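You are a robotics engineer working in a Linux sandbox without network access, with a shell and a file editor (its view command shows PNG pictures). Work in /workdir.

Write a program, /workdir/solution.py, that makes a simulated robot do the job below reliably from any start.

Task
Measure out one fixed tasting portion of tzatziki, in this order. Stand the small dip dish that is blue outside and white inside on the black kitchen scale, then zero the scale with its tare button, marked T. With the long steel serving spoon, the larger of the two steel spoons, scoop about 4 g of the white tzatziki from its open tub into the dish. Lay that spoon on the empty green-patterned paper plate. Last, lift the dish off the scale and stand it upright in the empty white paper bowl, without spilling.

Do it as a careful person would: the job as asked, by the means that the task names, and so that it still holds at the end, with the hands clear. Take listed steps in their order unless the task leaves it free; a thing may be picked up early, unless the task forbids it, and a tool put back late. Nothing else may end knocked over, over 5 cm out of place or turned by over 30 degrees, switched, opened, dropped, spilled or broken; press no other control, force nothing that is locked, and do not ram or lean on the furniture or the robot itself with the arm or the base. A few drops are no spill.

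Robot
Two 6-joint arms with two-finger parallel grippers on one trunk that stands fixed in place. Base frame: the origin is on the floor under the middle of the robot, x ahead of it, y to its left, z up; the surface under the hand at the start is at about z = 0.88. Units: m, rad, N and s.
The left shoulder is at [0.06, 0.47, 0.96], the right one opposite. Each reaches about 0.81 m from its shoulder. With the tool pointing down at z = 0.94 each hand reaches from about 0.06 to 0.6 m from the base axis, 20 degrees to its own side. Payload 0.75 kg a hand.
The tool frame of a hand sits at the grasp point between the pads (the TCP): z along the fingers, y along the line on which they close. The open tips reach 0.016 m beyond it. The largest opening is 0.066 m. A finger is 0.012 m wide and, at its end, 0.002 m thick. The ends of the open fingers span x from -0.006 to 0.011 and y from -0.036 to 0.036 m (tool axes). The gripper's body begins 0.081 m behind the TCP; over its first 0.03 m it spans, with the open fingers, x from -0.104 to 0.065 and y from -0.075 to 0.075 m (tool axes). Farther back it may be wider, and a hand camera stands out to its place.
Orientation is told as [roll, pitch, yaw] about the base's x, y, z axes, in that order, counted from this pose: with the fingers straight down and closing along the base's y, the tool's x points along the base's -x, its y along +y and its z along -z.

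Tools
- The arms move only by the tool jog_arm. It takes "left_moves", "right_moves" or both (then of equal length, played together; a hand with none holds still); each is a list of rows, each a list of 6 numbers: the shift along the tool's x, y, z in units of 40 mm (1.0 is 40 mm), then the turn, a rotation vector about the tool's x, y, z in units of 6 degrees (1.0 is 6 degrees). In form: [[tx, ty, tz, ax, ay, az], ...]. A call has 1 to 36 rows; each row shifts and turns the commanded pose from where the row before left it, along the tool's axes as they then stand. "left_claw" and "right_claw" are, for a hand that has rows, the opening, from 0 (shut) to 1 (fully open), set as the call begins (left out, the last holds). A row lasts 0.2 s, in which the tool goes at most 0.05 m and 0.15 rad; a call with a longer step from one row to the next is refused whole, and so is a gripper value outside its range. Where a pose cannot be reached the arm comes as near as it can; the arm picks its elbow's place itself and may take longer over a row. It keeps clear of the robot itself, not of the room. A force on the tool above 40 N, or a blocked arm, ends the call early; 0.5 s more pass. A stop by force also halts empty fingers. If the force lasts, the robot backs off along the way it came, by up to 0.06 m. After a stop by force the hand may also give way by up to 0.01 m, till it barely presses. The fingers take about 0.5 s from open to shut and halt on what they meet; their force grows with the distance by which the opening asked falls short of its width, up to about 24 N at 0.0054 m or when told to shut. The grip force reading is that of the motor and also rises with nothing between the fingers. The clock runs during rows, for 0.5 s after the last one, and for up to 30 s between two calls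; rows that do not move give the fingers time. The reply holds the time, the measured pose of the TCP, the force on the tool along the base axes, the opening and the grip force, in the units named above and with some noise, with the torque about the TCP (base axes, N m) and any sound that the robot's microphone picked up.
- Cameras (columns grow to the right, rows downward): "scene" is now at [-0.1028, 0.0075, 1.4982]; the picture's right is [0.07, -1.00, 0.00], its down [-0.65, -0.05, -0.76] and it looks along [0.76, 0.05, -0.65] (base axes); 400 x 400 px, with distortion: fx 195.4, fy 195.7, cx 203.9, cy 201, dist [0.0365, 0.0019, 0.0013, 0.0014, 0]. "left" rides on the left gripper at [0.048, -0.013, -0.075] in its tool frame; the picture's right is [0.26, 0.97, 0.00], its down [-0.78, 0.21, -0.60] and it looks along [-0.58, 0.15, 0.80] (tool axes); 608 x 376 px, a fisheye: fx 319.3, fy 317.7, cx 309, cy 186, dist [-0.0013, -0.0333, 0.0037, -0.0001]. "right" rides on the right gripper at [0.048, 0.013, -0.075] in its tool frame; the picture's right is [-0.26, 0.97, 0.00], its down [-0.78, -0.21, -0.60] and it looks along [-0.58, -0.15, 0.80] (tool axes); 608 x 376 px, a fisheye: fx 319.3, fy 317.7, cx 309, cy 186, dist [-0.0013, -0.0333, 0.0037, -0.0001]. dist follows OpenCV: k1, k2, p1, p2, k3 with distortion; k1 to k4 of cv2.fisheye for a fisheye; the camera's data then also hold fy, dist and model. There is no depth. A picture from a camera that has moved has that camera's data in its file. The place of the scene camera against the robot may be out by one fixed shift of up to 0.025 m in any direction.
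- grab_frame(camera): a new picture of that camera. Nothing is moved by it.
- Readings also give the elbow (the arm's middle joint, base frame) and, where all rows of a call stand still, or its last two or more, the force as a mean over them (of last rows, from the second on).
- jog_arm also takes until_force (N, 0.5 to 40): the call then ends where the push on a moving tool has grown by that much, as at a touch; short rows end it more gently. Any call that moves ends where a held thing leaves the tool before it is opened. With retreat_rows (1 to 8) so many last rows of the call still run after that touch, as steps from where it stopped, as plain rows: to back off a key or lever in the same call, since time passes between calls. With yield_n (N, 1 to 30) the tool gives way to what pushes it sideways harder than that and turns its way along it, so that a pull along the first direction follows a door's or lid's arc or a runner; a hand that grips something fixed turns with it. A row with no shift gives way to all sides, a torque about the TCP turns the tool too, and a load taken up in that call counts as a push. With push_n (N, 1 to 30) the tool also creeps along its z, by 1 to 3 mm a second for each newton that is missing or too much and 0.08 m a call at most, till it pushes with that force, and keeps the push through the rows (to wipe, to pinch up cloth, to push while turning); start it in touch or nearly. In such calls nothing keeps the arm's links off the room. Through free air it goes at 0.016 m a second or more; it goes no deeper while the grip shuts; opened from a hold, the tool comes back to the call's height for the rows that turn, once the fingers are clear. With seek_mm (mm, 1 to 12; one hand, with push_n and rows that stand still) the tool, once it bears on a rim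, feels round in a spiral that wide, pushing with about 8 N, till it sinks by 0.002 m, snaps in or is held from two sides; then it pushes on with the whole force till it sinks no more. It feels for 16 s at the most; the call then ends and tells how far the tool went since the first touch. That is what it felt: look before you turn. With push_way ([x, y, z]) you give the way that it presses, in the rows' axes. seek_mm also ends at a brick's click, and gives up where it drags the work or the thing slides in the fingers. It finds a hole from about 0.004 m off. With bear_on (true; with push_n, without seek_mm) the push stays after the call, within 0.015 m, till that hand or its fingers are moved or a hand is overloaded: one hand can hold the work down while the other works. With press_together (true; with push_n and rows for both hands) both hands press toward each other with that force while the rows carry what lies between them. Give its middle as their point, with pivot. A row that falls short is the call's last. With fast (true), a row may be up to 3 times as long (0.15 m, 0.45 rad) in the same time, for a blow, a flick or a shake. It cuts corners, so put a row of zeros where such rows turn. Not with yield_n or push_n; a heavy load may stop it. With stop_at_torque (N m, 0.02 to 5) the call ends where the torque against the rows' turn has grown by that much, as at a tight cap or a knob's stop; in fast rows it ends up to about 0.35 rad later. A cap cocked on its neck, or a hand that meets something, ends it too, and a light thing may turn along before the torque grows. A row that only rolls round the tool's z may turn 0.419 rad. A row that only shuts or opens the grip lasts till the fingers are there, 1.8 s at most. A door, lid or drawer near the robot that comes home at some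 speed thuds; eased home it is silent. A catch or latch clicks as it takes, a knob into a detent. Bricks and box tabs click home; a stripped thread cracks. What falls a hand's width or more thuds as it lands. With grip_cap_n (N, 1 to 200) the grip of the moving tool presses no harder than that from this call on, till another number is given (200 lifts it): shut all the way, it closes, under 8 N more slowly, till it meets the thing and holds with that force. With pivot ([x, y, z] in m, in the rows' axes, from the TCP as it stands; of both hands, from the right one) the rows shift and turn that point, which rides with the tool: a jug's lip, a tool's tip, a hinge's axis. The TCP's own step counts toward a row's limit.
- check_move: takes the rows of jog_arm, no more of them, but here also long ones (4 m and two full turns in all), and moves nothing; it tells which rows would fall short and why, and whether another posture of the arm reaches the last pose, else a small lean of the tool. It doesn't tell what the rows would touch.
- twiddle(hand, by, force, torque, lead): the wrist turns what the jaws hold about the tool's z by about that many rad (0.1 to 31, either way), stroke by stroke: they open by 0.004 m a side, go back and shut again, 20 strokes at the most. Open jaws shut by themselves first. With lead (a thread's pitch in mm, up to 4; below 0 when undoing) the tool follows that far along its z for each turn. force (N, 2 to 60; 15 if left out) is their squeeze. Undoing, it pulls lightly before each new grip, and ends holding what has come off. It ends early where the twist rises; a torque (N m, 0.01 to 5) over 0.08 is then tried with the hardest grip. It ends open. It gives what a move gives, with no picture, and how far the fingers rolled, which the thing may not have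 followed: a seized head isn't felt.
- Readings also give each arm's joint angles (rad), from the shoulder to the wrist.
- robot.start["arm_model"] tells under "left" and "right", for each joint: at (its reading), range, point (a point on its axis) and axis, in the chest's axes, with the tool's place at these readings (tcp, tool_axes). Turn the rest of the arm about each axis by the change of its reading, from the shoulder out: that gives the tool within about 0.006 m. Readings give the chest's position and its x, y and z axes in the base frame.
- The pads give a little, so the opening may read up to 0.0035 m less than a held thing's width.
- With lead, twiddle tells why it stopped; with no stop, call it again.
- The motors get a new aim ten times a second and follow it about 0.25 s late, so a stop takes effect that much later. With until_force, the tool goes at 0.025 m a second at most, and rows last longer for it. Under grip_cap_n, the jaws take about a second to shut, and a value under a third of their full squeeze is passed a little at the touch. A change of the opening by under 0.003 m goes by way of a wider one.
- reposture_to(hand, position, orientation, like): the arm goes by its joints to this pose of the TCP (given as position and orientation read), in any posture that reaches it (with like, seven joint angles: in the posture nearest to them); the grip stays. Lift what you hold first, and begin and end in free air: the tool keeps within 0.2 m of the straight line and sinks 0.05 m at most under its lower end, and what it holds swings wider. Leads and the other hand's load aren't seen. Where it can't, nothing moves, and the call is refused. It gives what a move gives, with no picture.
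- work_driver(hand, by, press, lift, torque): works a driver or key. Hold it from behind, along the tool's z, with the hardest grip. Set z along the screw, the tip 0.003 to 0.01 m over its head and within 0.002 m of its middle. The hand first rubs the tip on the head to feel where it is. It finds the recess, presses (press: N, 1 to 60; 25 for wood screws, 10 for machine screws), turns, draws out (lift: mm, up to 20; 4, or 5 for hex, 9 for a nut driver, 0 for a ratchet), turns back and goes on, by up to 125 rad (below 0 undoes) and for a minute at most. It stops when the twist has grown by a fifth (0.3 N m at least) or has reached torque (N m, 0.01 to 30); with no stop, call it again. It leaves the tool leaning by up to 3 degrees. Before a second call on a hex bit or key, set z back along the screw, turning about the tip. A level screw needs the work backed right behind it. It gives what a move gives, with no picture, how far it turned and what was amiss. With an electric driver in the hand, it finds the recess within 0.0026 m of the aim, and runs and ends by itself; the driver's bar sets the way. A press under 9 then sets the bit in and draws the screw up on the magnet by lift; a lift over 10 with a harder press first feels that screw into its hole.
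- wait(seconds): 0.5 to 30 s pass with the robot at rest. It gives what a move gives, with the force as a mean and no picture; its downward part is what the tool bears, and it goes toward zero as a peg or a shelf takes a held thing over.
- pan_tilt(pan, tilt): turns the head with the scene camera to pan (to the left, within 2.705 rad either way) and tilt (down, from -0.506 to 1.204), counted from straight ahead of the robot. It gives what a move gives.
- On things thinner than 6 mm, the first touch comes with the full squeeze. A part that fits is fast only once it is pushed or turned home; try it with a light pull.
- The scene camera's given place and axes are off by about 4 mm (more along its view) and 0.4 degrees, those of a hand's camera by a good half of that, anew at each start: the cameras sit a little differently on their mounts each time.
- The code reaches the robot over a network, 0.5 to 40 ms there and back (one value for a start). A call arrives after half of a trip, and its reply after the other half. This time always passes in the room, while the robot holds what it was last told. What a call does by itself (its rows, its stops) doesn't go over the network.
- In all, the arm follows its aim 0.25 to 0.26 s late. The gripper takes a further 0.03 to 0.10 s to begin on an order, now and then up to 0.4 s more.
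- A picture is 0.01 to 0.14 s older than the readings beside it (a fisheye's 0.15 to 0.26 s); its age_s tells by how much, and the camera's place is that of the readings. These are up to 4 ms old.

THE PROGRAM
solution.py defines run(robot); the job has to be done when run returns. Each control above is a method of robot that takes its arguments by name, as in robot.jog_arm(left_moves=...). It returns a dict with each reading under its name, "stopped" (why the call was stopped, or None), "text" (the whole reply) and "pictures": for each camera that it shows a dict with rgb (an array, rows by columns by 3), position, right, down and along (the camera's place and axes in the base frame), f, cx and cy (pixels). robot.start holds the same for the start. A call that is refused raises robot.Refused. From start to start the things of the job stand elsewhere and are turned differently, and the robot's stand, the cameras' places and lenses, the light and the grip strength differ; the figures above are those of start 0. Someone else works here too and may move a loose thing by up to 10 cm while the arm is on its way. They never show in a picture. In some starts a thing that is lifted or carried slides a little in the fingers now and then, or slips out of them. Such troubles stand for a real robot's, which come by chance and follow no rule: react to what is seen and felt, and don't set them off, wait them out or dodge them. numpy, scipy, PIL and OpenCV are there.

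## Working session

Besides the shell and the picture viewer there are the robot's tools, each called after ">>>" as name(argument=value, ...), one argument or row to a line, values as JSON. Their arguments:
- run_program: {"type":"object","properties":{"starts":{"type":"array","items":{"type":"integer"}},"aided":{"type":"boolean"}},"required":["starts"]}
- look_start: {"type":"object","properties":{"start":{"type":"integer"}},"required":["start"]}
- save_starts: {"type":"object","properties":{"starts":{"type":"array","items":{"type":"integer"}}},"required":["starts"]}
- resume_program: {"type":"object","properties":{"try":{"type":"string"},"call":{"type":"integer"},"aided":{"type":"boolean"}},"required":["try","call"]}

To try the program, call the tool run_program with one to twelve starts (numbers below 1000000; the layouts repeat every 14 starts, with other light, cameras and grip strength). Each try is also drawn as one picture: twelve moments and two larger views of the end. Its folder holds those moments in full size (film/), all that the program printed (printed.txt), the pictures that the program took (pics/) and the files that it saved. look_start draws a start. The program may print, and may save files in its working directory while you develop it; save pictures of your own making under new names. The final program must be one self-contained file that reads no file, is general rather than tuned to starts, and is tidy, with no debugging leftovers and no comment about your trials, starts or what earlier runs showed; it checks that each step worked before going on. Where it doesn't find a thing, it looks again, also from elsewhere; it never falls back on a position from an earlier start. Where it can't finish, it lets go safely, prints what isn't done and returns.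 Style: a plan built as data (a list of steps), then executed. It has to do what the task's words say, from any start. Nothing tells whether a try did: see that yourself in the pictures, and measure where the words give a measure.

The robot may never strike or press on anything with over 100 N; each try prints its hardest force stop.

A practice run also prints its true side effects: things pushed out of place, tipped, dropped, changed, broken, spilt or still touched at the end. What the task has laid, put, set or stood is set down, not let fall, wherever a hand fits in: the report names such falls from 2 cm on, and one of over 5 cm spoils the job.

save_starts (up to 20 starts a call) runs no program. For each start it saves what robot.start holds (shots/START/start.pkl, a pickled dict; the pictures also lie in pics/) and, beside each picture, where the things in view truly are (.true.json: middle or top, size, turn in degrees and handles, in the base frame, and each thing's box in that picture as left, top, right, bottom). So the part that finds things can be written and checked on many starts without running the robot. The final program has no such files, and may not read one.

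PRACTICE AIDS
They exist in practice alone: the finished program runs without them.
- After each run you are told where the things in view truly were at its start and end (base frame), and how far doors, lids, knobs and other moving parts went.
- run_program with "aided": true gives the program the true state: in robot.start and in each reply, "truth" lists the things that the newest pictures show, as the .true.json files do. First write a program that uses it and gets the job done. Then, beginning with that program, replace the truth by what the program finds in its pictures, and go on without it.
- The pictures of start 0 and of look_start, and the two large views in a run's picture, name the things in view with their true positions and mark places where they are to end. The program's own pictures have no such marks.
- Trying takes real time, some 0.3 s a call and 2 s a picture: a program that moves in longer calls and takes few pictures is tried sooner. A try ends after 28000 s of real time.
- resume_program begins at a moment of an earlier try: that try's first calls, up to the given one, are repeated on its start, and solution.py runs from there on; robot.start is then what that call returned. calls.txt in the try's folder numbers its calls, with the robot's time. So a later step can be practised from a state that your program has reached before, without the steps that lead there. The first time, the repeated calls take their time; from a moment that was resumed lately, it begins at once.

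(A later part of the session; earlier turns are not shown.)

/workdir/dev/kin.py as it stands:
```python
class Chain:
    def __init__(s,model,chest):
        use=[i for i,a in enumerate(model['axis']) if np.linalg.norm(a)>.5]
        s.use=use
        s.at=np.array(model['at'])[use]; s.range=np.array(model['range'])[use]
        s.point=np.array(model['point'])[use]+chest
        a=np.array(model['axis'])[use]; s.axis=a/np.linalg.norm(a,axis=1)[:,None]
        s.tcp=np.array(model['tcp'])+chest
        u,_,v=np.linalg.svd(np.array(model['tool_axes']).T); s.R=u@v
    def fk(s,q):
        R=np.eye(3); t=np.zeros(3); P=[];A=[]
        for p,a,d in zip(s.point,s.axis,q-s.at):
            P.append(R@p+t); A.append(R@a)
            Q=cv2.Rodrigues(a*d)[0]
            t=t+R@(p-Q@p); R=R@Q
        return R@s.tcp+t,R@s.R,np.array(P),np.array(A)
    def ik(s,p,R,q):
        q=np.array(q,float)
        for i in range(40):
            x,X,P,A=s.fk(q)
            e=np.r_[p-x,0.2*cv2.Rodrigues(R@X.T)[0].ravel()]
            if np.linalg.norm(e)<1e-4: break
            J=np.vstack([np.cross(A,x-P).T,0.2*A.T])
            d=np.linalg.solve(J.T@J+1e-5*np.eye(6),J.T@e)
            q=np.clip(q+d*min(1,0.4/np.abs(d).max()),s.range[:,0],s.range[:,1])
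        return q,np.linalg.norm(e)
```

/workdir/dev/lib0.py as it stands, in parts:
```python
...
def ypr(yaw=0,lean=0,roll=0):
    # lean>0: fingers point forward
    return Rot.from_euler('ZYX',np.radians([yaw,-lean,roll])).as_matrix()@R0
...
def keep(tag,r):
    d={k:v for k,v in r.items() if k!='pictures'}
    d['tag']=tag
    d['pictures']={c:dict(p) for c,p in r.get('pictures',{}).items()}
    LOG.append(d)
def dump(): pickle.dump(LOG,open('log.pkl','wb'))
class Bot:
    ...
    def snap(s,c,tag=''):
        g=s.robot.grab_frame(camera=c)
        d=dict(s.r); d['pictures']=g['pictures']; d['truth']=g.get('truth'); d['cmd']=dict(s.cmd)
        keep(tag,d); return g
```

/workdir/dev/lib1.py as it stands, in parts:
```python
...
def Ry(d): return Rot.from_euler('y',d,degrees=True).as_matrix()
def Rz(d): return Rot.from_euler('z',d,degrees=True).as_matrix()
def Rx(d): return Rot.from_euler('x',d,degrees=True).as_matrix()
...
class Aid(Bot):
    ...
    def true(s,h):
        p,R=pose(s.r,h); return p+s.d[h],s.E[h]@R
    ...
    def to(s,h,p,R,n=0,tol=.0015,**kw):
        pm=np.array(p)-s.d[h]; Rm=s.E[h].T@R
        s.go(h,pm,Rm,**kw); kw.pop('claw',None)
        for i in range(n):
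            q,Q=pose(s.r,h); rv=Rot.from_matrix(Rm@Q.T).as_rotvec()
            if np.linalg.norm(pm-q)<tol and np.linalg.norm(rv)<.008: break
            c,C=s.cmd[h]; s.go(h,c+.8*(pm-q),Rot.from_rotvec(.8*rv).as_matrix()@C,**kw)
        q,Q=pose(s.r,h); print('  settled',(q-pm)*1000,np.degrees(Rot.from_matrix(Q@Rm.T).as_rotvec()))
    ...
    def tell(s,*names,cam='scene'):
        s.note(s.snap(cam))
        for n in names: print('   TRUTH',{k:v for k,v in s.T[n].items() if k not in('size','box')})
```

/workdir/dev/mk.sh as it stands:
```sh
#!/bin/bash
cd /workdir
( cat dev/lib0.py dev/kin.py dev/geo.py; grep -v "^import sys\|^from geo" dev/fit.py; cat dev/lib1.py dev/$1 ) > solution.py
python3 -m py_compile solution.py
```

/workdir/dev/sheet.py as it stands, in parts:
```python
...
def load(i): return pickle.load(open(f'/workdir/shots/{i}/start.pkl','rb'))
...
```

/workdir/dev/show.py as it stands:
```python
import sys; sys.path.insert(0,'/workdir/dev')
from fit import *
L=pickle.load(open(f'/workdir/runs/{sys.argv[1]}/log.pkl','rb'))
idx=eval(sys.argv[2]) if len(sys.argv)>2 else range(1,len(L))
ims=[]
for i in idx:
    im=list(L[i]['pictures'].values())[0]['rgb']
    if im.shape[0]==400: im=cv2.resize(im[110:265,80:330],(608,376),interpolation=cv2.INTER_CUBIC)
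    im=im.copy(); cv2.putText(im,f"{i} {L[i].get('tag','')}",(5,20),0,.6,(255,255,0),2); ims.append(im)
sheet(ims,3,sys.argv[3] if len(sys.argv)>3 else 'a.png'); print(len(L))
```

```bash
cd /workdir; cat >> dev/lib1.py <<'E'
V=np.array
TIP=V([.134,0,.006])
class Sp(Aid):
    def hold(s):
        t=s.T['serving spoon']; p,R=s.true('left')
        S=Rz(t['yaw'])@Ry(t['tilt']); s.inR=R.T@S; s.inp=R.T@(V(t['centre'])-p)
    def spoon(s,at,pt,yaw,pitch,roll=0,**kw):
        S=Rz(yaw)@Ry(pitch)@Rx(roll); R=S@s.inR.T
        s.to('left',V(at)-S@pt-R@s.inp,R,**kw)
    def look(s,eye,at,yaw=None):
        v=V(at)-V(eye); yaw=np.degrees(np.arctan2(v[1],v[0])); lean=np.degrees(np.arctan2(np.hypot(v[0],v[1]),-v[2]))-36
        R=ypr(yaw+14,lean); s.to('right',V(eye)-R@[.048,.013,-.075],R,claw=1)
E
cat > dev/e5.py <<'E'
def run(robot):
    b=Sp(robot); T=b.T; keep('start',robot.start)
    try: body(b,T)
    finally: dump()
def body(b,T):
    b.E['left']=Rot.from_rotvec(np.radians([1.6,1.8,-.2])).as_matrix(); b.d['left']=V([2,10,0])/1000
    b.tell('serving spoon'); b.hold()
    tub=V(T['tzatziki tub']['centre']); dish=V(T['dip dish']['centre'])
    yaw=-42; u=Rz(yaw)[:,0]
    b.look([tub[0]-.14,tub[1]-.2,1.12],tub)
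    a=tub+u*.036
    b.spoon([a[0],a[1],.99],TIP,yaw,10,n=1); b.tell('serving spoon',cam='right')
    b.spoon([a[0],a[1],.95],TIP,yaw,24,n=3); b.tell('serving spoon',cam='right')
    for z in (.93,.924,.920,.917):
        b.spoon([a[0],a[1],z],TIP,yaw,24,n=3,step=.005); b.tell('serving spoon','tzatziki tub',cam='right')
    b.r=b.robot.wait(seconds=3); b.snap('right')
    b.spoon([a[0],a[1],.94],TIP,yaw,18,n=1,step=.005); b.tell('serving spoon',cam='right')
    b.spoon([a[0],a[1],.98],TIP,yaw,0,n=1,step=.008,turn=.04); b.tell('serving spoon',cam='right'); b.snap('left')
E
dev/mk.sh e5.py
```

```text
(no output)
```

>>> resume_program(
  try="006_start0",
  call=65,
  aided=true,
)

```text
start 0: the program ran to its end; ended at 117 s after 38 calls; force stops 0; side effects: spilled 10 ml or g; serving spoon is still touched; something was spilt; picture: runs/007_start0/film.png
truly, at the start (base frame, m): dip dish middle [0.316, -0.06, 0.895], turned 111.0 degrees; kitchen scale pan top [0.548, -0.15, 0.898], turned -90.0 degrees; kitchen scale tare button middle [0.444, -0.205, 0.899], slid to -0.0 (shut 0.0, open 0.002); serving spoon middle [0.365, 0.133, 0.89], turned 0.0 degrees; tzatziki tub middle [0.544, 0.027, 0.914], turned -4.0 degrees; paper plate middle [0.368, 0.309, 0.891], turned 1.0 degrees; paper bowl middle [0.36, -0.29, 0.901], turned -90.0 degrees; kitchen scale middle [0.53, -0.15, 0.889], turned -90.0 degrees
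truly, at the end (base frame, m): dip dish middle [0.542, -0.148, 0.913], turned 114.0 degrees; kitchen scale pan top [0.548, -0.15, 0.898], turned -90.0 degrees; kitchen scale tare button middle [0.444, -0.205, 0.899], slid to -0.0 (shut 0.0, open 0.002); serving spoon middle [0.47, 0.087, 0.969], turned -44.0 degrees; tzatziki tub middle [0.544, 0.027, 0.914], turned -4.0 degrees; paper plate middle [0.368, 0.309, 0.891], turned 1.0 degrees; paper bowl middle [0.366, -0.32, 0.901], turned -90.0 degrees; kitchen scale middle [0.53, -0.15, 0.889], turned -90.0 degrees; tzatziki tub lid middle [0.75, 0.1, 0.885], turned -90.0 degrees
truly, parts that move: kitchen scale tare button slides from 0 (shut) to 2 (open) mm: -0 at the start, -0 to -0 on the way, -0 at the end
4.0, 'tilt': 0, 'foot_top_z': [0.88, 0.947]}
left t 100.4 to [0.448 0.102 0.994] err mm [-0.4 -1.4  7.1] deg [-0.9 -0.2 -0.3] F [5.9, -8.2, 3.4] w 0.012 24.5
left t 101.5 to [0.448 0.103 0.988] err mm [ 0.2 -0.4 10.3] deg [-1.1 -0.5 -0.1] F [5.7, -3.9, 4.5] w 0.012 23.9
left t 102.4 to [0.448 0.103 0.984] err mm [ 0.7  0.2 13.8] deg [-1.4 -0.9  0. ] F [-0.1, 1.1, 2.6] w 0.012 23.8
left t 103.4 to [0.447 0.102 0.981] err mm [ 0.9  0.4 14.7] deg [-1.7 -1.   0.1] F [0.0, 1.4, 2.8] w 0.012 23.5
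  settled [0.35  0.41  1.733] [-0.333 -0.158  0.13 ]
   TRUTH {'name': 'serving spoon', 'centre': [0.475, 0.085, 0.968], 'yaw': -45.0, 'tilt': 25, 'foot_top_z': [0.9, 1.036], 'handles': [[0.451, 0.109, 0.984]]}
   TRUTH {'name': 'tzatziki tub', 'centre': [0.544, 0.027, 0.914], 'yaw': -4.0, 'tilt': 0, 'foot_top_z': [0.88, 0.947]}
left t 104.5 to [0.448 0.102 0.991] err mm [-0.2  0.5  4.3] deg [-0.3  0.1  0.2] F [4.4, -3.9, 1.7] w 0.012 23.8
left t 105.5 to [0.448 0.102 0.987] err mm [-0.1 -0.2  7.2] deg [-0.9 -0.4  0.1] F [7.0, -5.5, 4.1] w 0.012 23.7
left t 106.4 to [0.448 0.102 0.984] err mm [-0.9  0.   9. ] deg [-1.1 -0.4 -0.1] F [-1.6, 2.2, -1.5] w 0.012 24.5
left t 107.4 to [0.449 0.102 0.982] err mm [-1.6  0.1 10.8] deg [-1.4 -0.5 -0.2] F [-2.2, 1.2, 1.7] w 0.012 23.7
  settled [-0.85   0.11   2.333] [-0.326 -0.085 -0.136]
   TRUTH {'name': 'serving spoon', 'centre': [0.473, 0.084, 0.966], 'yaw': -45.0, 'tilt': 26, 'foot_top_z': [0.898, 1.034], 'handles': [[0.449, 0.108, 0.982]]}
   TRUTH {'name': 'tzatziki tub', 'centre': [0.544, 0.027, 0.914], 'yaw': -4.0, 'tilt': 0, 'foot_top_z': [0.88, 0.947]}
left t 112.5 to [0.443 0.107 0.996] err mm [ 0.  -2.5 -3.9] deg [-0.2  0.6 -0.3] F [12.8, -13.4, -0.9] w 0.012 24.1
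left t 113.4 to [0.443 0.109 0.999] err mm [ 0.4 -2.5 -3.3] deg [-0.4  0.9 -0.3] F [10.0, -10.0, -3.6] w 0.012 24.4
  settled [ 0.401 -0.439 -0.137] [-0.226  0.423  0.02 ]
   TRUTH {'name': 'serving spoon', 'centre': [0.472, 0.087, 0.971], 'yaw': -45.0, 'tilt': 20, 'foot_top_z': [0.915, 1.028], 'handles': [[0.447, 0.112, 0.984]]}
left t 115.5 to [0.436 0.113 0.981] err mm [ 3.1 -1.4  3.5] deg [4.4 5.2 0.5] F [12.8, -9.7, -2.6] w 0.012 24.2
left t 116.8 to [0.434 0.114 0.978] err mm [ 5.7 -3.1  7.6] deg [7.8 8.9 0.9] F [12.9, -10.0, -2.6] w 0.012 24.1
  settled [ 3.221 -1.989  4.749] [4.22  4.742 0.53 ]
   TRUTH {'name': 'serving spoon', 'centre': [0.47, 0.087, 0.969], 'yaw': -44.0, 'tilt': 8, 'foot_top_z': [0.939, 0.999], 'handles': [[0.443, 0.112, 0.974]]}
```

```bash
cd /workdir; grep -v "^left t" runs/007_start0/printed.txt | cut -c1-260;  tail -4 runs/007_start0/calls.txt; python3 dev/show.py 007_start0 "range(2,11)"
```

```text
   TRUTH {'name': 'serving spoon', 'centre': [0.361, 0.133, 0.986], 'yaw': 2.0, 'tilt': 12, 'foot_top_z': [0.948, 1.024], 'handles': [[0.324, 0.132, 0.993]]}
right t 84.5 to [ 0.439 -0.117  1.059] err mm [-3.4 -2.7  0.2] deg [-0.6 -0.1 -0.1] F [-16.4, -14.0, -8.9] w 0.0658 0.0
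  settled [-3.361 -2.708  0.238] [-0.613 -0.063 -0.148]
  settled [-0.12   0.539  2.426] [-0.48   0.081 -0.049]
   TRUTH {'name': 'serving spoon', 'centre': [0.469, 0.09, 1.005], 'yaw': -44.0, 'tilt': 11, 'foot_top_z': [0.968, 1.042], 'handles': [[0.443, 0.116, 1.012]]}
  settled [0.75  0.61  0.833] [ 0.029 -0.025  0.106]
   TRUTH {'name': 'serving spoon', 'centre': [0.475, 0.085, 0.997], 'yaw': -45.0, 'tilt': 26, 'foot_top_z': [0.929, 1.065], 'handles': [[0.451, 0.109, 1.013]]}
  settled [-0.05   1.61  -2.667] [0.385 0.034 0.061]
   TRUTH {'name': 'serving spoon', 'centre': [0.474, 0.086, 0.973], 'yaw': -45.0, 'tilt': 26, 'foot_top_z': [0.905, 1.042], 'handles': [[0.45, 0.11, 0.989]]}
   TRUTH {'name': 'tzatziki tub', 'centre': [0.544, 0.027, 0.914], 'yaw': -4.0, 'tilt': 0, 'foot_top_z': [0.88, 0.947]}
  settled [0.55  1.91  2.133] [ 0.086 -0.157  0.389]
   TRUTH {'name': 'serving spoon', 'centre': [0.475, 0.086, 0.972], 'yaw': -44.0, 'tilt': 26, 'foot_top_z': [0.904, 1.041], 'handles': [[0.451, 0.11, 0.988]]}
   TRUTH {'name': 'tzatziki tub', 'centre': [0.544, 0.027, 0.914], 'yaw': -4.0, 'tilt': 0, 'foot_top_z': [0.88, 0.947]}
  settled [0.35  0.41  1.733] [-0.333 -0.158  0.13 ]
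   TRUTH {'name': 'serving spoon', 'centre': [0.475, 0.085, 0.968], 'yaw': -45.0, 'tilt': 25, 'foot_top_z': [0.9, 1.036], 'handles': [[0.451, 0.109, 0.984]]}
   TRUTH {'name': 'tzatziki tub', 'centre': [0.544, 0.027, 0.914], 'yaw': -4.0, 'tilt': 0, 'foot_top_z': [0.88, 0.947]}
  settled [-0.85   0.11   2.333] [-0.326 -0.085 -0.136]
   TRUTH {'name': 'serving spoon', 'centre': [0.473, 0.084, 0.966], 'yaw': -45.0, 'tilt': 26, 'foot_top_z': [0.898, 1.034], 'handles': [[0.449, 0.108, 0.982]]}
   TRUTH {'name': 'tzatziki tub', 'centre': [0.544, 0.027, 0.914], 'yaw': -4.0, 'tilt': 0, 'foot_top_z': [0.88, 0.947]}
  settled [ 0.401 -0.439 -0.137] [-0.226  0.423  0.02 ]
   TRUTH {'name': 'serving spoon', 'centre': [0.472, 0.087, 0.971], 'yaw': -45.0, 'tilt': 20, 'foot_top_z': [0.915, 1.028], 'handles': [[0.447, 0.112, 0.984]]}
  settled [ 3.221 -1.989  4.749] [4.22  4.742 0.53 ]
   TRUTH {'name': 'serving spoon', 'centre': [0.47, 0.087, 0.969], 'yaw': -44.0, 'tilt': 8, 'foot_top_z': [0.939, 0.999], 'handles': [[0.443, 0.112, 0.974]]}
100 115.5 s jog_arm
101 116.8 s jog_arm
102 116.8 s grab_frame
103 116.9 s grab_frame
12
```

View /workdir/view/a.png

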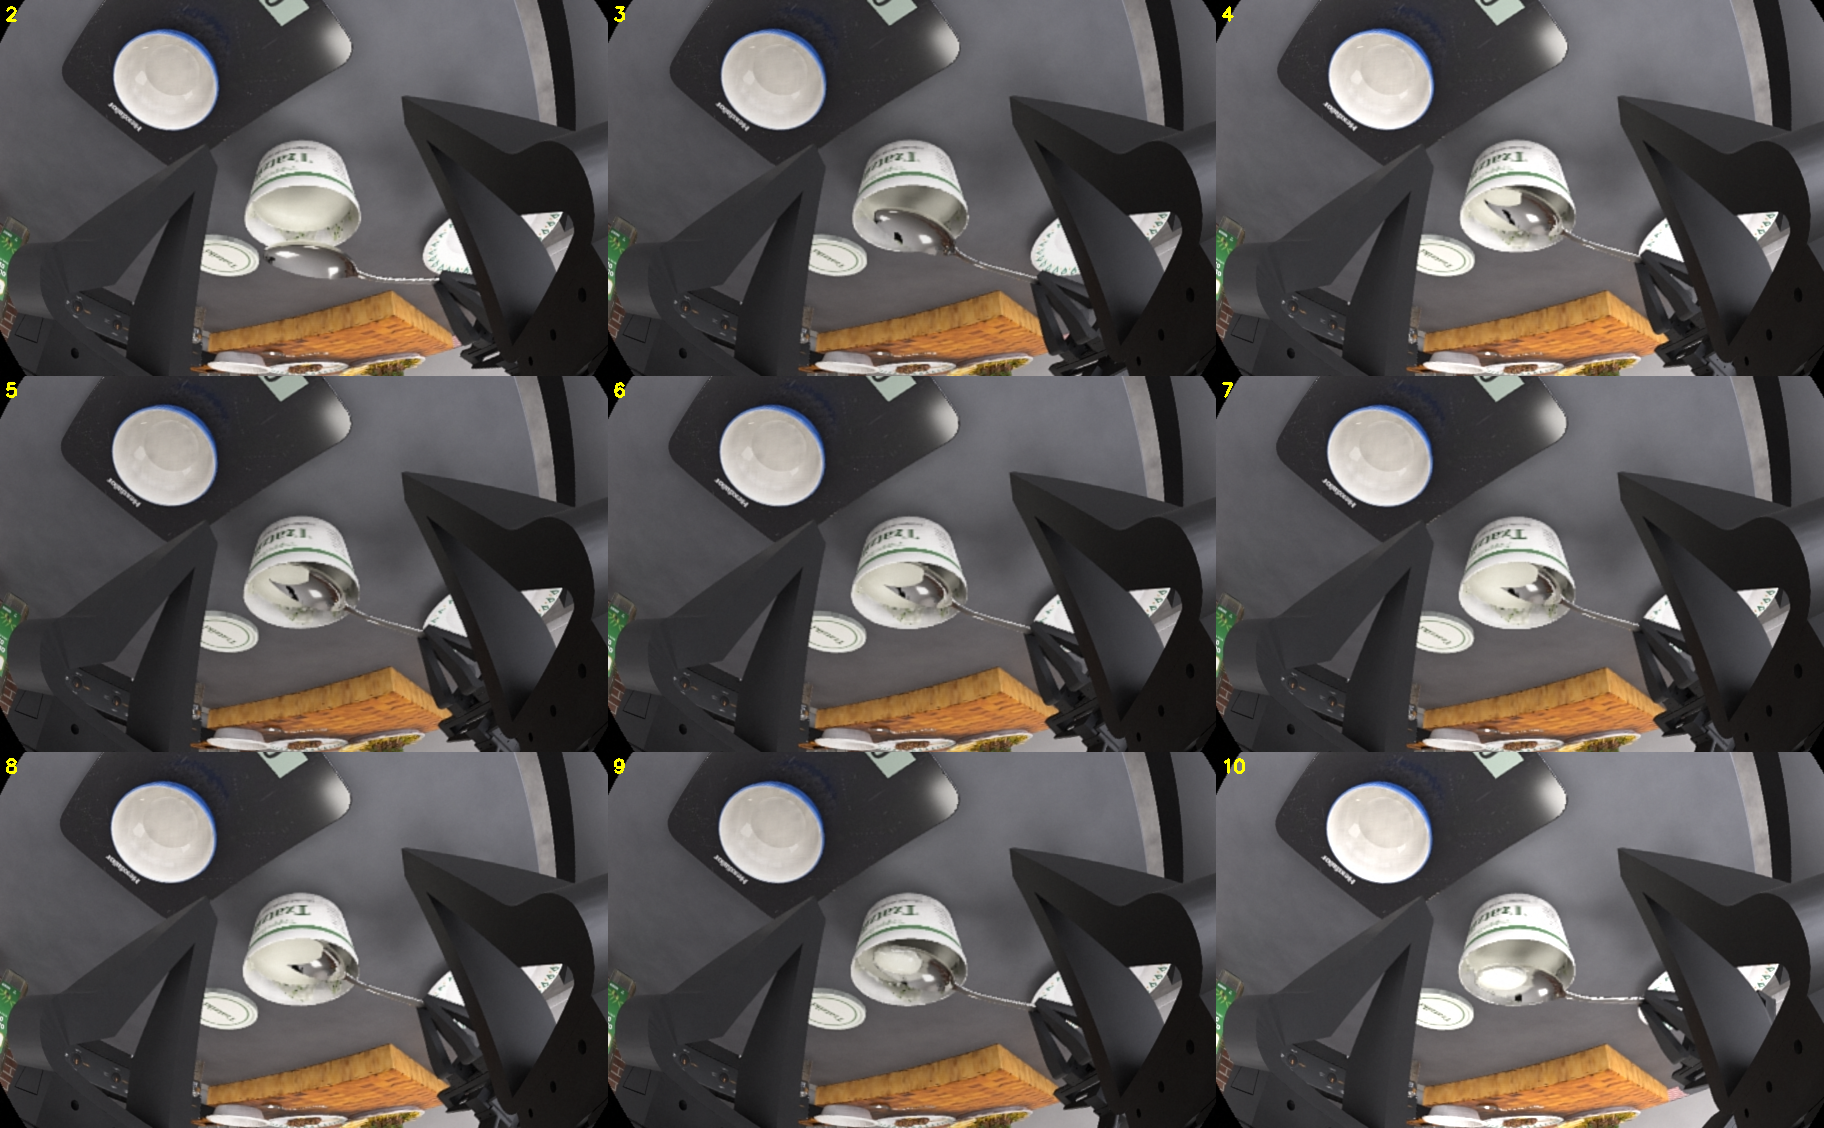

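```bash
cd /workdir; python3 - <<'E'
import pickle,numpy as np,cv2
L=pickle.load(open('/workdir/runs/007_start0/log.pkl','rb'))
for d in L[1:]: print(d['time'],d['left_joint angles'],d['left_orientation'])
print(L[-1]['text'])
ims=[cv2.resize(L[i]['pictures']['right']['rgb'][120:290,200:450],None,fx=3,fy=3,interpolation=cv2.INTER_CUBIC) for i in (5,8,9,10)]
cv2.imwrite('view/a.png',np.vstack([np.hstack(ims[:2]),np.hstack(ims[2:]),np.hstack([L[11]['pictures']['left']['rgb'],np.zeros((376,1500-608,3),np.uint8)])])[...,::-1])
E
```

```text
81.5 [1.288, 0.091, 0.0, 1.918, -1.018, 1.07, 1.799] [-0.06, -0.899, 0.048]
87.6 [0.75, 0.073, 0.0, 1.888, 0.089, 0.232, -0.086] [-0.023, -0.95, -0.749]
90.6 [0.749, 0.185, 0.0, 1.613, 0.033, 0.646, -0.028] [-0.019, -0.701, -0.75]
95.2 [0.75, 0.202, 0.0, 1.665, 0.031, 0.579, -0.028] [-0.014, -0.696, -0.754]
99.4 [0.75, 0.202, 0.0, 1.672, 0.026, 0.567, -0.023] [-0.016, -0.702, -0.747]
103.4 [0.75, 0.208, 0.0, 1.682, 0.038, 0.546, -0.03] [-0.023, -0.707, -0.747]
107.4 [0.75, 0.208, 0.0, 1.689, 0.049, 0.539, -0.044] [-0.024, -0.706, -0.751]
110.9 [0.75, 0.209, 0.0, 1.689, 0.049, 0.539, -0.044] [-0.024, -0.706, -0.751]
113.4 [0.75, 0.161, 0.0, 1.794, 0.065, 0.386, -0.056] [-0.028, -0.803, -0.745]
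116.8 [0.757, 0.131, 0.0, 1.993, 0.307, 0.01, -0.305] [-0.007, -1.009, -0.752]
116.8 [0.757, 0.131, 0.0, 1.993, 0.307, 0.01, -0.305] [-0.007, -1.009, -0.752]
time: 116.8
left_position: [0.4394, 0.1108, 0.9857]
left_orientation: [-0.007, -1.009, -0.752]
left_wrist_force: [12.9, -10.0, -2.6]
left_torque: [0.24, 0.38, -0.07]
left_width: 0.012
left_finger_force: 24.1
left_joint angles: [0.757, 0.131, 0.0, 1.993, 0.307, 0.01, -0.305]
left_elbow: [0.1311, 0.4031, 1.2499]
right_position: [0.4358, -0.1181, 1.0574]
right_orientation: [-0.003, -0.23, 1.206]
right_wrist_force: [-3.9, -2.5, -0.4]
right_torque: [0.03, -0.05, -0.03]
right_width: 0.0658
right_finger_force: 0.0
right_joint angles: [0.712, 0.421, 0.0, 1.009, 0.105, 1.51, -0.49]
right_elbow: [0.1939, -0.354, 1.2091]
left joints allow a turn about the tool's z of: [6.109, -6.109]
chest position: [0.0, 0.0001, 0.96]
chest axes: [[1.0, 0.0, 0.0], [0.0, 1.0, 0.0], [0.0, 0.0, 1.0]]
head pan, tilt: [0.072, 0.71]
```

View /workdir/view/a.png

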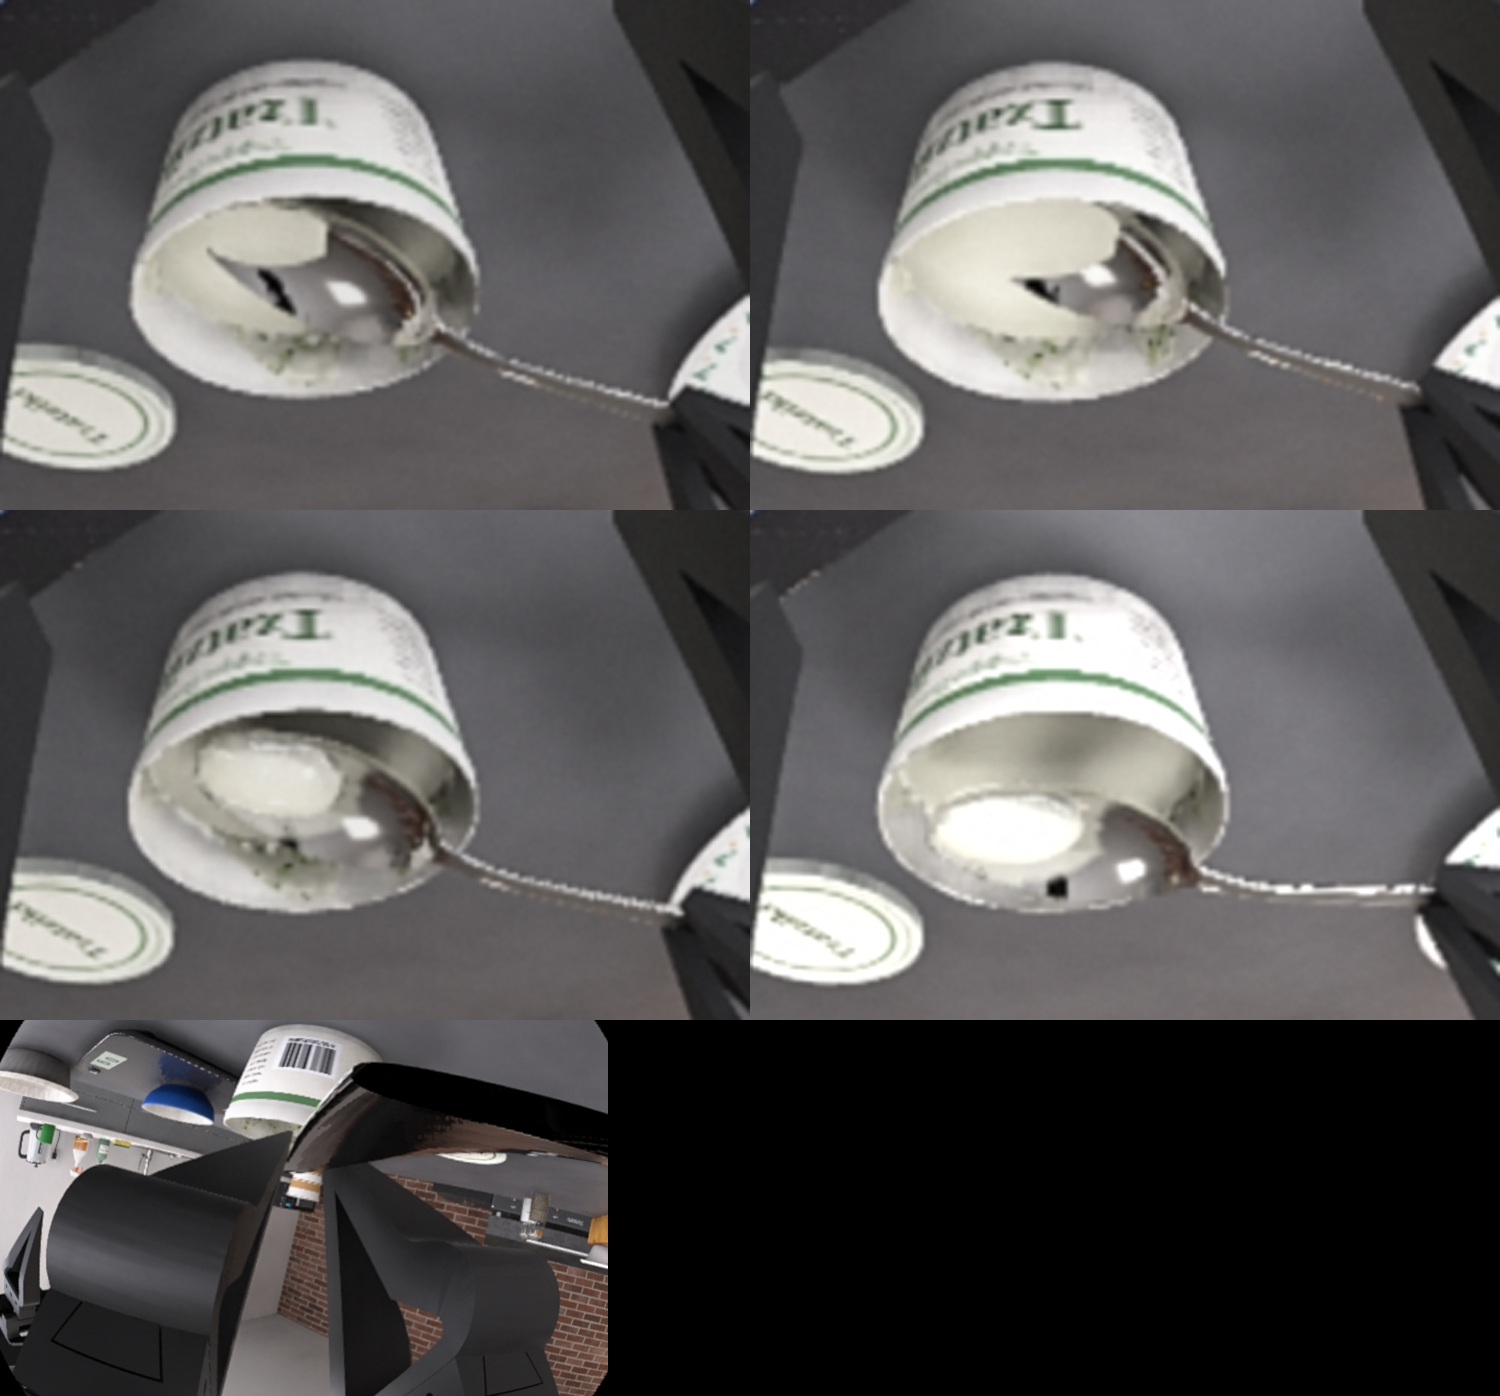

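```bash
cd /workdir; sed -n '66,104p' runs/007_start0/calls.txt | tr '\n' ';' | sed 's/jog_arm/j/g; s/grab_frame/G/g'; echo "def run(robot):
    pass" > solution.py
```

```text
66 81.5 s G;67 84.5 s j;68 86.7 s j;69 87.6 s j;70 87.6 s G;71 88.8 s j;72 89.7 s j;73 90.6 s j;74 90.7 s G;75 92.0 s j;76 93.3 s j;77 94.3 s j;78 95.2 s j;79 95.2 s G;80 96.4 s j;81 97.3 s j;82 98.3 s j;83 99.4 s j;84 99.4 s G;85 100.4 s j;86 101.5 s j;87 102.4 s j;88 103.4 s j;89 103.4 s G;90 104.5 s j;91 105.5 s j;92 106.4 s j;93 107.4 s j;94 107.4 s G;95 110.9 s wait;96 110.9 s G;97 112.5 s j;98 113.4 s j;99 113.5 s G;100 115.5 s j;101 116.8 s j;102 116.8 s G;103 116.9 s G;
```

>>> resume_program(
  try="007_start0",
  call=84,
)

```text
start 0: the program ran to its end; ended at 99 s after 0 calls; force stops 0; side effects: serving spoon is still touched; picture: runs/008_start0/film.png
truly, at the start (base frame, m): dip dish middle [0.316, -0.06, 0.895], turned 111.0 degrees; kitchen scale pan top [0.548, -0.15, 0.898], turned -90.0 degrees; kitchen scale tare button middle [0.444, -0.205, 0.899], slid to -0.0 (shut 0.0, open 0.002); serving spoon middle [0.365, 0.133, 0.89], turned 0.0 degrees; tzatziki tub middle [0.544, 0.027, 0.914], turned -4.0 degrees; paper plate middle [0.368, 0.309, 0.891], turned 1.0 degrees; paper bowl middle [0.36, -0.29, 0.901], turned -90.0 degrees; kitchen scale middle [0.53, -0.15, 0.889], turned -90.0 degrees
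truly, at the end (base frame, m): dip dish middle [0.542, -0.148, 0.913], turned 114.0 degrees; kitchen scale pan top [0.548, -0.15, 0.898], turned -90.0 degrees; kitchen scale tare button middle [0.444, -0.205, 0.899], slid to -0.0 (shut 0.0, open 0.002); serving spoon middle [0.475, 0.086, 0.972], turned -44.0 degrees; tzatziki tub middle [0.544, 0.027, 0.914], turned -4.0 degrees; paper plate middle [0.368, 0.309, 0.891], turned 1.0 degrees; paper bowl middle [0.366, -0.32, 0.901], turned -90.0 degrees; kitchen scale middle [0.53, -0.15, 0.889], turned -90.0 degrees; tzatziki tub lid middle [0.75, 0.1, 0.885], turned -90.0 degrees
truly, parts that move: kitchen scale tare button slides from 0 (shut) to 2 (open) mm: -0 at the start, -0 to -0 on the way, -0 at the end
```

>>> resume_program(
  try="007_start0",
  call=95,
)

```text
start 0: the program ran to its end; ended at 111 s after 0 calls; force stops 0; side effects: serving spoon is still touched; picture: runs/009_start0/film.png
truly, at the start (base frame, m): dip dish middle [0.316, -0.06, 0.895], turned 111.0 degrees; kitchen scale pan top [0.548, -0.15, 0.898], turned -90.0 degrees; kitchen scale tare button middle [0.444, -0.205, 0.899], slid to -0.0 (shut 0.0, open 0.002); serving spoon middle [0.365, 0.133, 0.89], turned 0.0 degrees; tzatziki tub middle [0.544, 0.027, 0.914], turned -4.0 degrees; paper plate middle [0.368, 0.309, 0.891], turned 1.0 degrees; paper bowl middle [0.36, -0.29, 0.901], turned -90.0 degrees; kitchen scale middle [0.53, -0.15, 0.889], turned -90.0 degrees
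truly, at the end (base frame, m): dip dish middle [0.542, -0.148, 0.913], turned 114.0 degrees; kitchen scale pan top [0.548, -0.15, 0.898], turned -90.0 degrees; kitchen scale tare button middle [0.444, -0.205, 0.899], slid to -0.0 (shut 0.0, open 0.002); serving spoon middle [0.473, 0.084, 0.965], turned -45.0 degrees; tzatziki tub middle [0.544, 0.027, 0.914], turned -4.0 degrees; paper plate middle [0.368, 0.309, 0.891], turned 1.0 degrees; paper bowl middle [0.366, -0.32, 0.901], turned -90.0 degrees; kitchen scale middle [0.53, -0.15, 0.889], turned -90.0 degrees; tzatziki tub lid middle [0.75, 0.1, 0.885], turned -90.0 degrees
truly, parts that move: kitchen scale tare button slides from 0 (shut) to 2 (open) mm: -0 at the start, -0 to -0 on the way, -0 at the end
```

>>> resume_program(
  try="007_start0",
  call=98,
)

```text
start 0: the program ran to its end; ended at 113 s after 0 calls; force stops 0; side effects: serving spoon is still touched; picture: runs/010_start0/film.png
truly, at the start (base frame, m): dip dish middle [0.316, -0.06, 0.895], turned 111.0 degrees; kitchen scale pan top [0.548, -0.15, 0.898], turned -90.0 degrees; kitchen scale tare button middle [0.444, -0.205, 0.899], slid to -0.0 (shut 0.0, open 0.002); serving spoon middle [0.365, 0.133, 0.89], turned 0.0 degrees; tzatziki tub middle [0.544, 0.027, 0.914], turned -4.0 degrees; paper plate middle [0.368, 0.309, 0.891], turned 1.0 degrees; paper bowl middle [0.36, -0.29, 0.901], turned -90.0 degrees; kitchen scale middle [0.53, -0.15, 0.889], turned -90.0 degrees
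truly, at the end (base frame, m): dip dish middle [0.542, -0.148, 0.913], turned 114.0 degrees; kitchen scale pan top [0.548, -0.15, 0.898], turned -90.0 degrees; kitchen scale tare button middle [0.444, -0.205, 0.899], slid to -0.0 (shut 0.0, open 0.002); serving spoon middle [0.472, 0.087, 0.971], turned -45.0 degrees; tzatziki tub middle [0.544, 0.027, 0.914], turned -4.0 degrees; paper plate middle [0.368, 0.309, 0.891], turned 1.0 degrees; paper bowl middle [0.366, -0.32, 0.901], turned -90.0 degrees; kitchen scale middle [0.53, -0.15, 0.889], turned -90.0 degrees; tzatziki tub lid middle [0.75, 0.1, 0.885], turned -90.0 degrees
truly, parts that move: kitchen scale tare button slides from 0 (shut) to 2 (open) mm: -0 at the start, -0 to -0 on the way, -0 at the end
```

```bash
cd /workdir; ls; ls dev runs; cat dev/lib0.py dev/kin.py dev/geo.py
```

```text
__pycache__
dev
pics
runs
shots
solution.py
start0
view
dev:
e1.py
e2.py
e3.py
e4.py
e5.py
fit.py
geo.py
kin.py
lib0.py
lib1.py
mk.sh
sheet.py
show.py
t1.pkl
t1.py

runs:
002_start0
003_start0
003_start1
003_start2
004_start0
005_start0
006_start0
007_start0
008_start0
009_start0
010_start0
import pickle, time
import numpy as np, cv2
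from scipy.spatial.transform import Rotation as Rot
R0=np.diag([-1.,1,-1])
def rot(rpy): return Rot.from_euler('xyz',rpy).as_matrix()@R0
def ypr(yaw=0,lean=0,roll=0):
    # lean>0: fingers point forward
    return Rot.from_euler('ZYX',np.radians([yaw,-lean,roll])).as_matrix()@R0
def pose(r,h): return np.array(r[h+'_position'],float),rot(r[h+'_orientation'])
def rows_between(p0,Ra,p1,Rb,step=0.03,turn=0.12,n=None):
    rv=Rot.from_matrix(Ra.T@Rb).as_rotvec()
    if n is None: n=max(1,int(np.ceil(max(np.linalg.norm(p1-p0)/step,np.linalg.norm(rv)/turn))))
    rows=[];R=Ra
    for i in range(n):
        rows.append([float(v) for v in list(R.T@(p1-p0)/n/0.04)+list(np.degrees(rv/n)/6)])
        R=R@Rot.from_rotvec(rv/n).as_matrix()
    return rows
LOG=[]
def keep(tag,r):
    d={k:v for k,v in r.items() if k!='pictures'}
    d['tag']=tag
    d['pictures']={c:dict(p) for c,p in r.get('pictures',{}).items()}
    LOG.append(d)
def dump(): pickle.dump(LOG,open('log.pkl','wb'))
class Bot:
    def __init__(s,robot):
        s.robot=robot; s.r=robot.start
        s.cmd={h:pose(s.r,h) for h in('left','right')}
        for h in s.cmd: s.cmd[h]=(s.cmd[h][0],s.cmd[h][1])
    def go(s,h,p=None,R=None,claw=None,step=0.03,turn=0.12,still=1,**kw):
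        p0,Ra=s.cmd[h]
        p=p0 if p is None else np.array(p,float); R=Ra if R is None else R
        rows=rows_between(p0,Ra,p,R,step,turn)+[[0]*6]*still
        while rows:
            a={h+'_moves':rows[:36]}; rows=rows[36:]
            if claw is not None: a[h+'_claw']=claw
            s.r=s.robot.jog_arm(**a,**kw)
            if s.r['stopped']:
                print('STOP',s.r['stopped']); s.cmd[h]=pose(s.r,h); return s.r
        s.cmd[h]=(p,R)
        q,Q=pose(s.r,h)
        print(h,'t',s.r['time'],'to',np.round(p,3),'err mm',np.round((q-p)*1000,1),'deg',np.round(np.degrees(Rot.from_matrix(Q@R.T).as_rotvec()),1),'F',s.r[h+'_wrist_force'],'w',s.r[h+'_width'],s.r[h+'_finger_force'])
        return s.r
    def snap(s,c,tag=''):
        g=s.robot.grab_frame(camera=c)
        d=dict(s.r); d['pictures']=g['pictures']; d['truth']=g.get('truth'); d['cmd']=dict(s.cmd)
        keep(tag,d); return g
class Chain:
    def __init__(s,model,chest):
        use=[i for i,a in enumerate(model['axis']) if np.linalg.norm(a)>.5]
        s.use=use
        s.at=np.array(model['at'])[use]; s.range=np.array(model['range'])[use]
        s.point=np.array(model['point'])[use]+chest
        a=np.array(model['axis'])[use]; s.axis=a/np.linalg.norm(a,axis=1)[:,None]
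        s.tcp=np.array(model['tcp'])+chest
        u,_,v=np.linalg.svd(np.array(model['tool_axes']).T); s.R=u@v
    def fk(s,q):
        R=np.eye(3); t=np.zeros(3); P=[];A=[]
        for p,a,d in zip(s.point,s.axis,q-s.at):
            P.append(R@p+t); A.append(R@a)
            Q=cv2.Rodrigues(a*d)[0]
            t=t+R@(p-Q@p); R=R@Q
        return R@s.tcp+t,R@s.R,np.array(P),np.array(A)
    def ik(s,p,R,q):
        q=np.array(q,float)
        for i in range(40):
            x,X,P,A=s.fk(q)
            e=np.r_[p-x,0.2*cv2.Rodrigues(R@X.T)[0].ravel()]
            if np.linalg.norm(e)<1e-4: break
            J=np.vstack([np.cross(A,x-P).T,0.2*A.T])
            d=np.linalg.solve(J.T@J+1e-5*np.eye(6),J.T@e)
            q=np.clip(q+d*min(1,0.4/np.abs(d).max()),s.range[:,0],s.range[:,1])
        return q,np.linalg.norm(e)
import numpy as np, cv2
from scipy.spatial.transform import Rotation as Rot
from scipy.optimize import least_squares
def camRp(p):
    R=np.array([p['right'],p['down'],p['along']],float).T
    u,_,v=np.linalg.svd(R); return u@v,np.array(p['position'],float)
def project(p,X,R=None,t=None):
    if R is None: R,t=camRp(p)
    c=(np.asarray(X,float)-t)@R
    k=p['dist']
    if p['model']=='fisheye':
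        r=np.hypot(c[...,0],c[...,1])+1e-12; th=np.arctan2(r,c[...,2])
        d=th*(1+k[0]*th**2+k[1]*th**4+k[2]*th**6+k[3]*th**8)
        x,y=c[...,0]/r*d,c[...,1]/r*d
    else:
        a,b=c[...,0]/c[...,2],c[...,1]/c[...,2]; r2=a*a+b*b
        s=1+k[0]*r2+k[1]*r2**2+k[4]*r2**3
        x=a*s+2*k[2]*a*b+k[3]*(r2+2*a*a); y=b*s+k[2]*(r2+2*b*b)+2*k[3]*a*b
    return np.stack([p['f']*x+p['cx'],p['fy']*y+p['cy']],-1)
def corners(t):
    s=np.array(t['size'])/2
    c=np.array([[i,j,k] for i in(-1,1) for j in(-1,1) for k in(-1,1)])*s
    return c@Rot.from_euler('z',t['yaw'],degrees=True).as_matrix().T+t['centre']
def circle(c,r,z,n=90):
    a=np.linspace(0,2*np.pi,n,endpoint=False)
    return np.stack([c[0]+r*np.cos(a),c[1]+r*np.sin(a),np.full(n,z)],-1)
def rays(p,uv):
    uv=np.asarray(uv,float); x=(uv[...,0]-p['cx'])/p['f']; y=(uv[...,1]-p['cy'])/p['fy']; k=p['dist']
    if p['model']=='fisheye':
        d=np.hypot(x,y)+1e-12; th=d.copy()
        for _ in range(8): th=d/(1+k[0]*th**2+k[1]*th**4+k[2]*th**6+k[3]*th**8)
        return np.stack([x/d*np.sin(th),y/d*np.sin(th),np.cos(th)],-1)
    a,b=x.copy(),y.copy()
    for _ in range(8):
        r2=a*a+b*b; s=1+k[0]*r2+k[1]*r2**2+k[4]*r2**3
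        a,b=(x-2*k[2]*a*b-k[3]*(r2+2*a*a))/s,(y-k[2]*(r2+2*b*b)-2*k[3]*a*b)/s
    v=np.stack([a,b,np.ones_like(a)],-1); return v/np.linalg.norm(v,axis=-1,keepdims=True)
```

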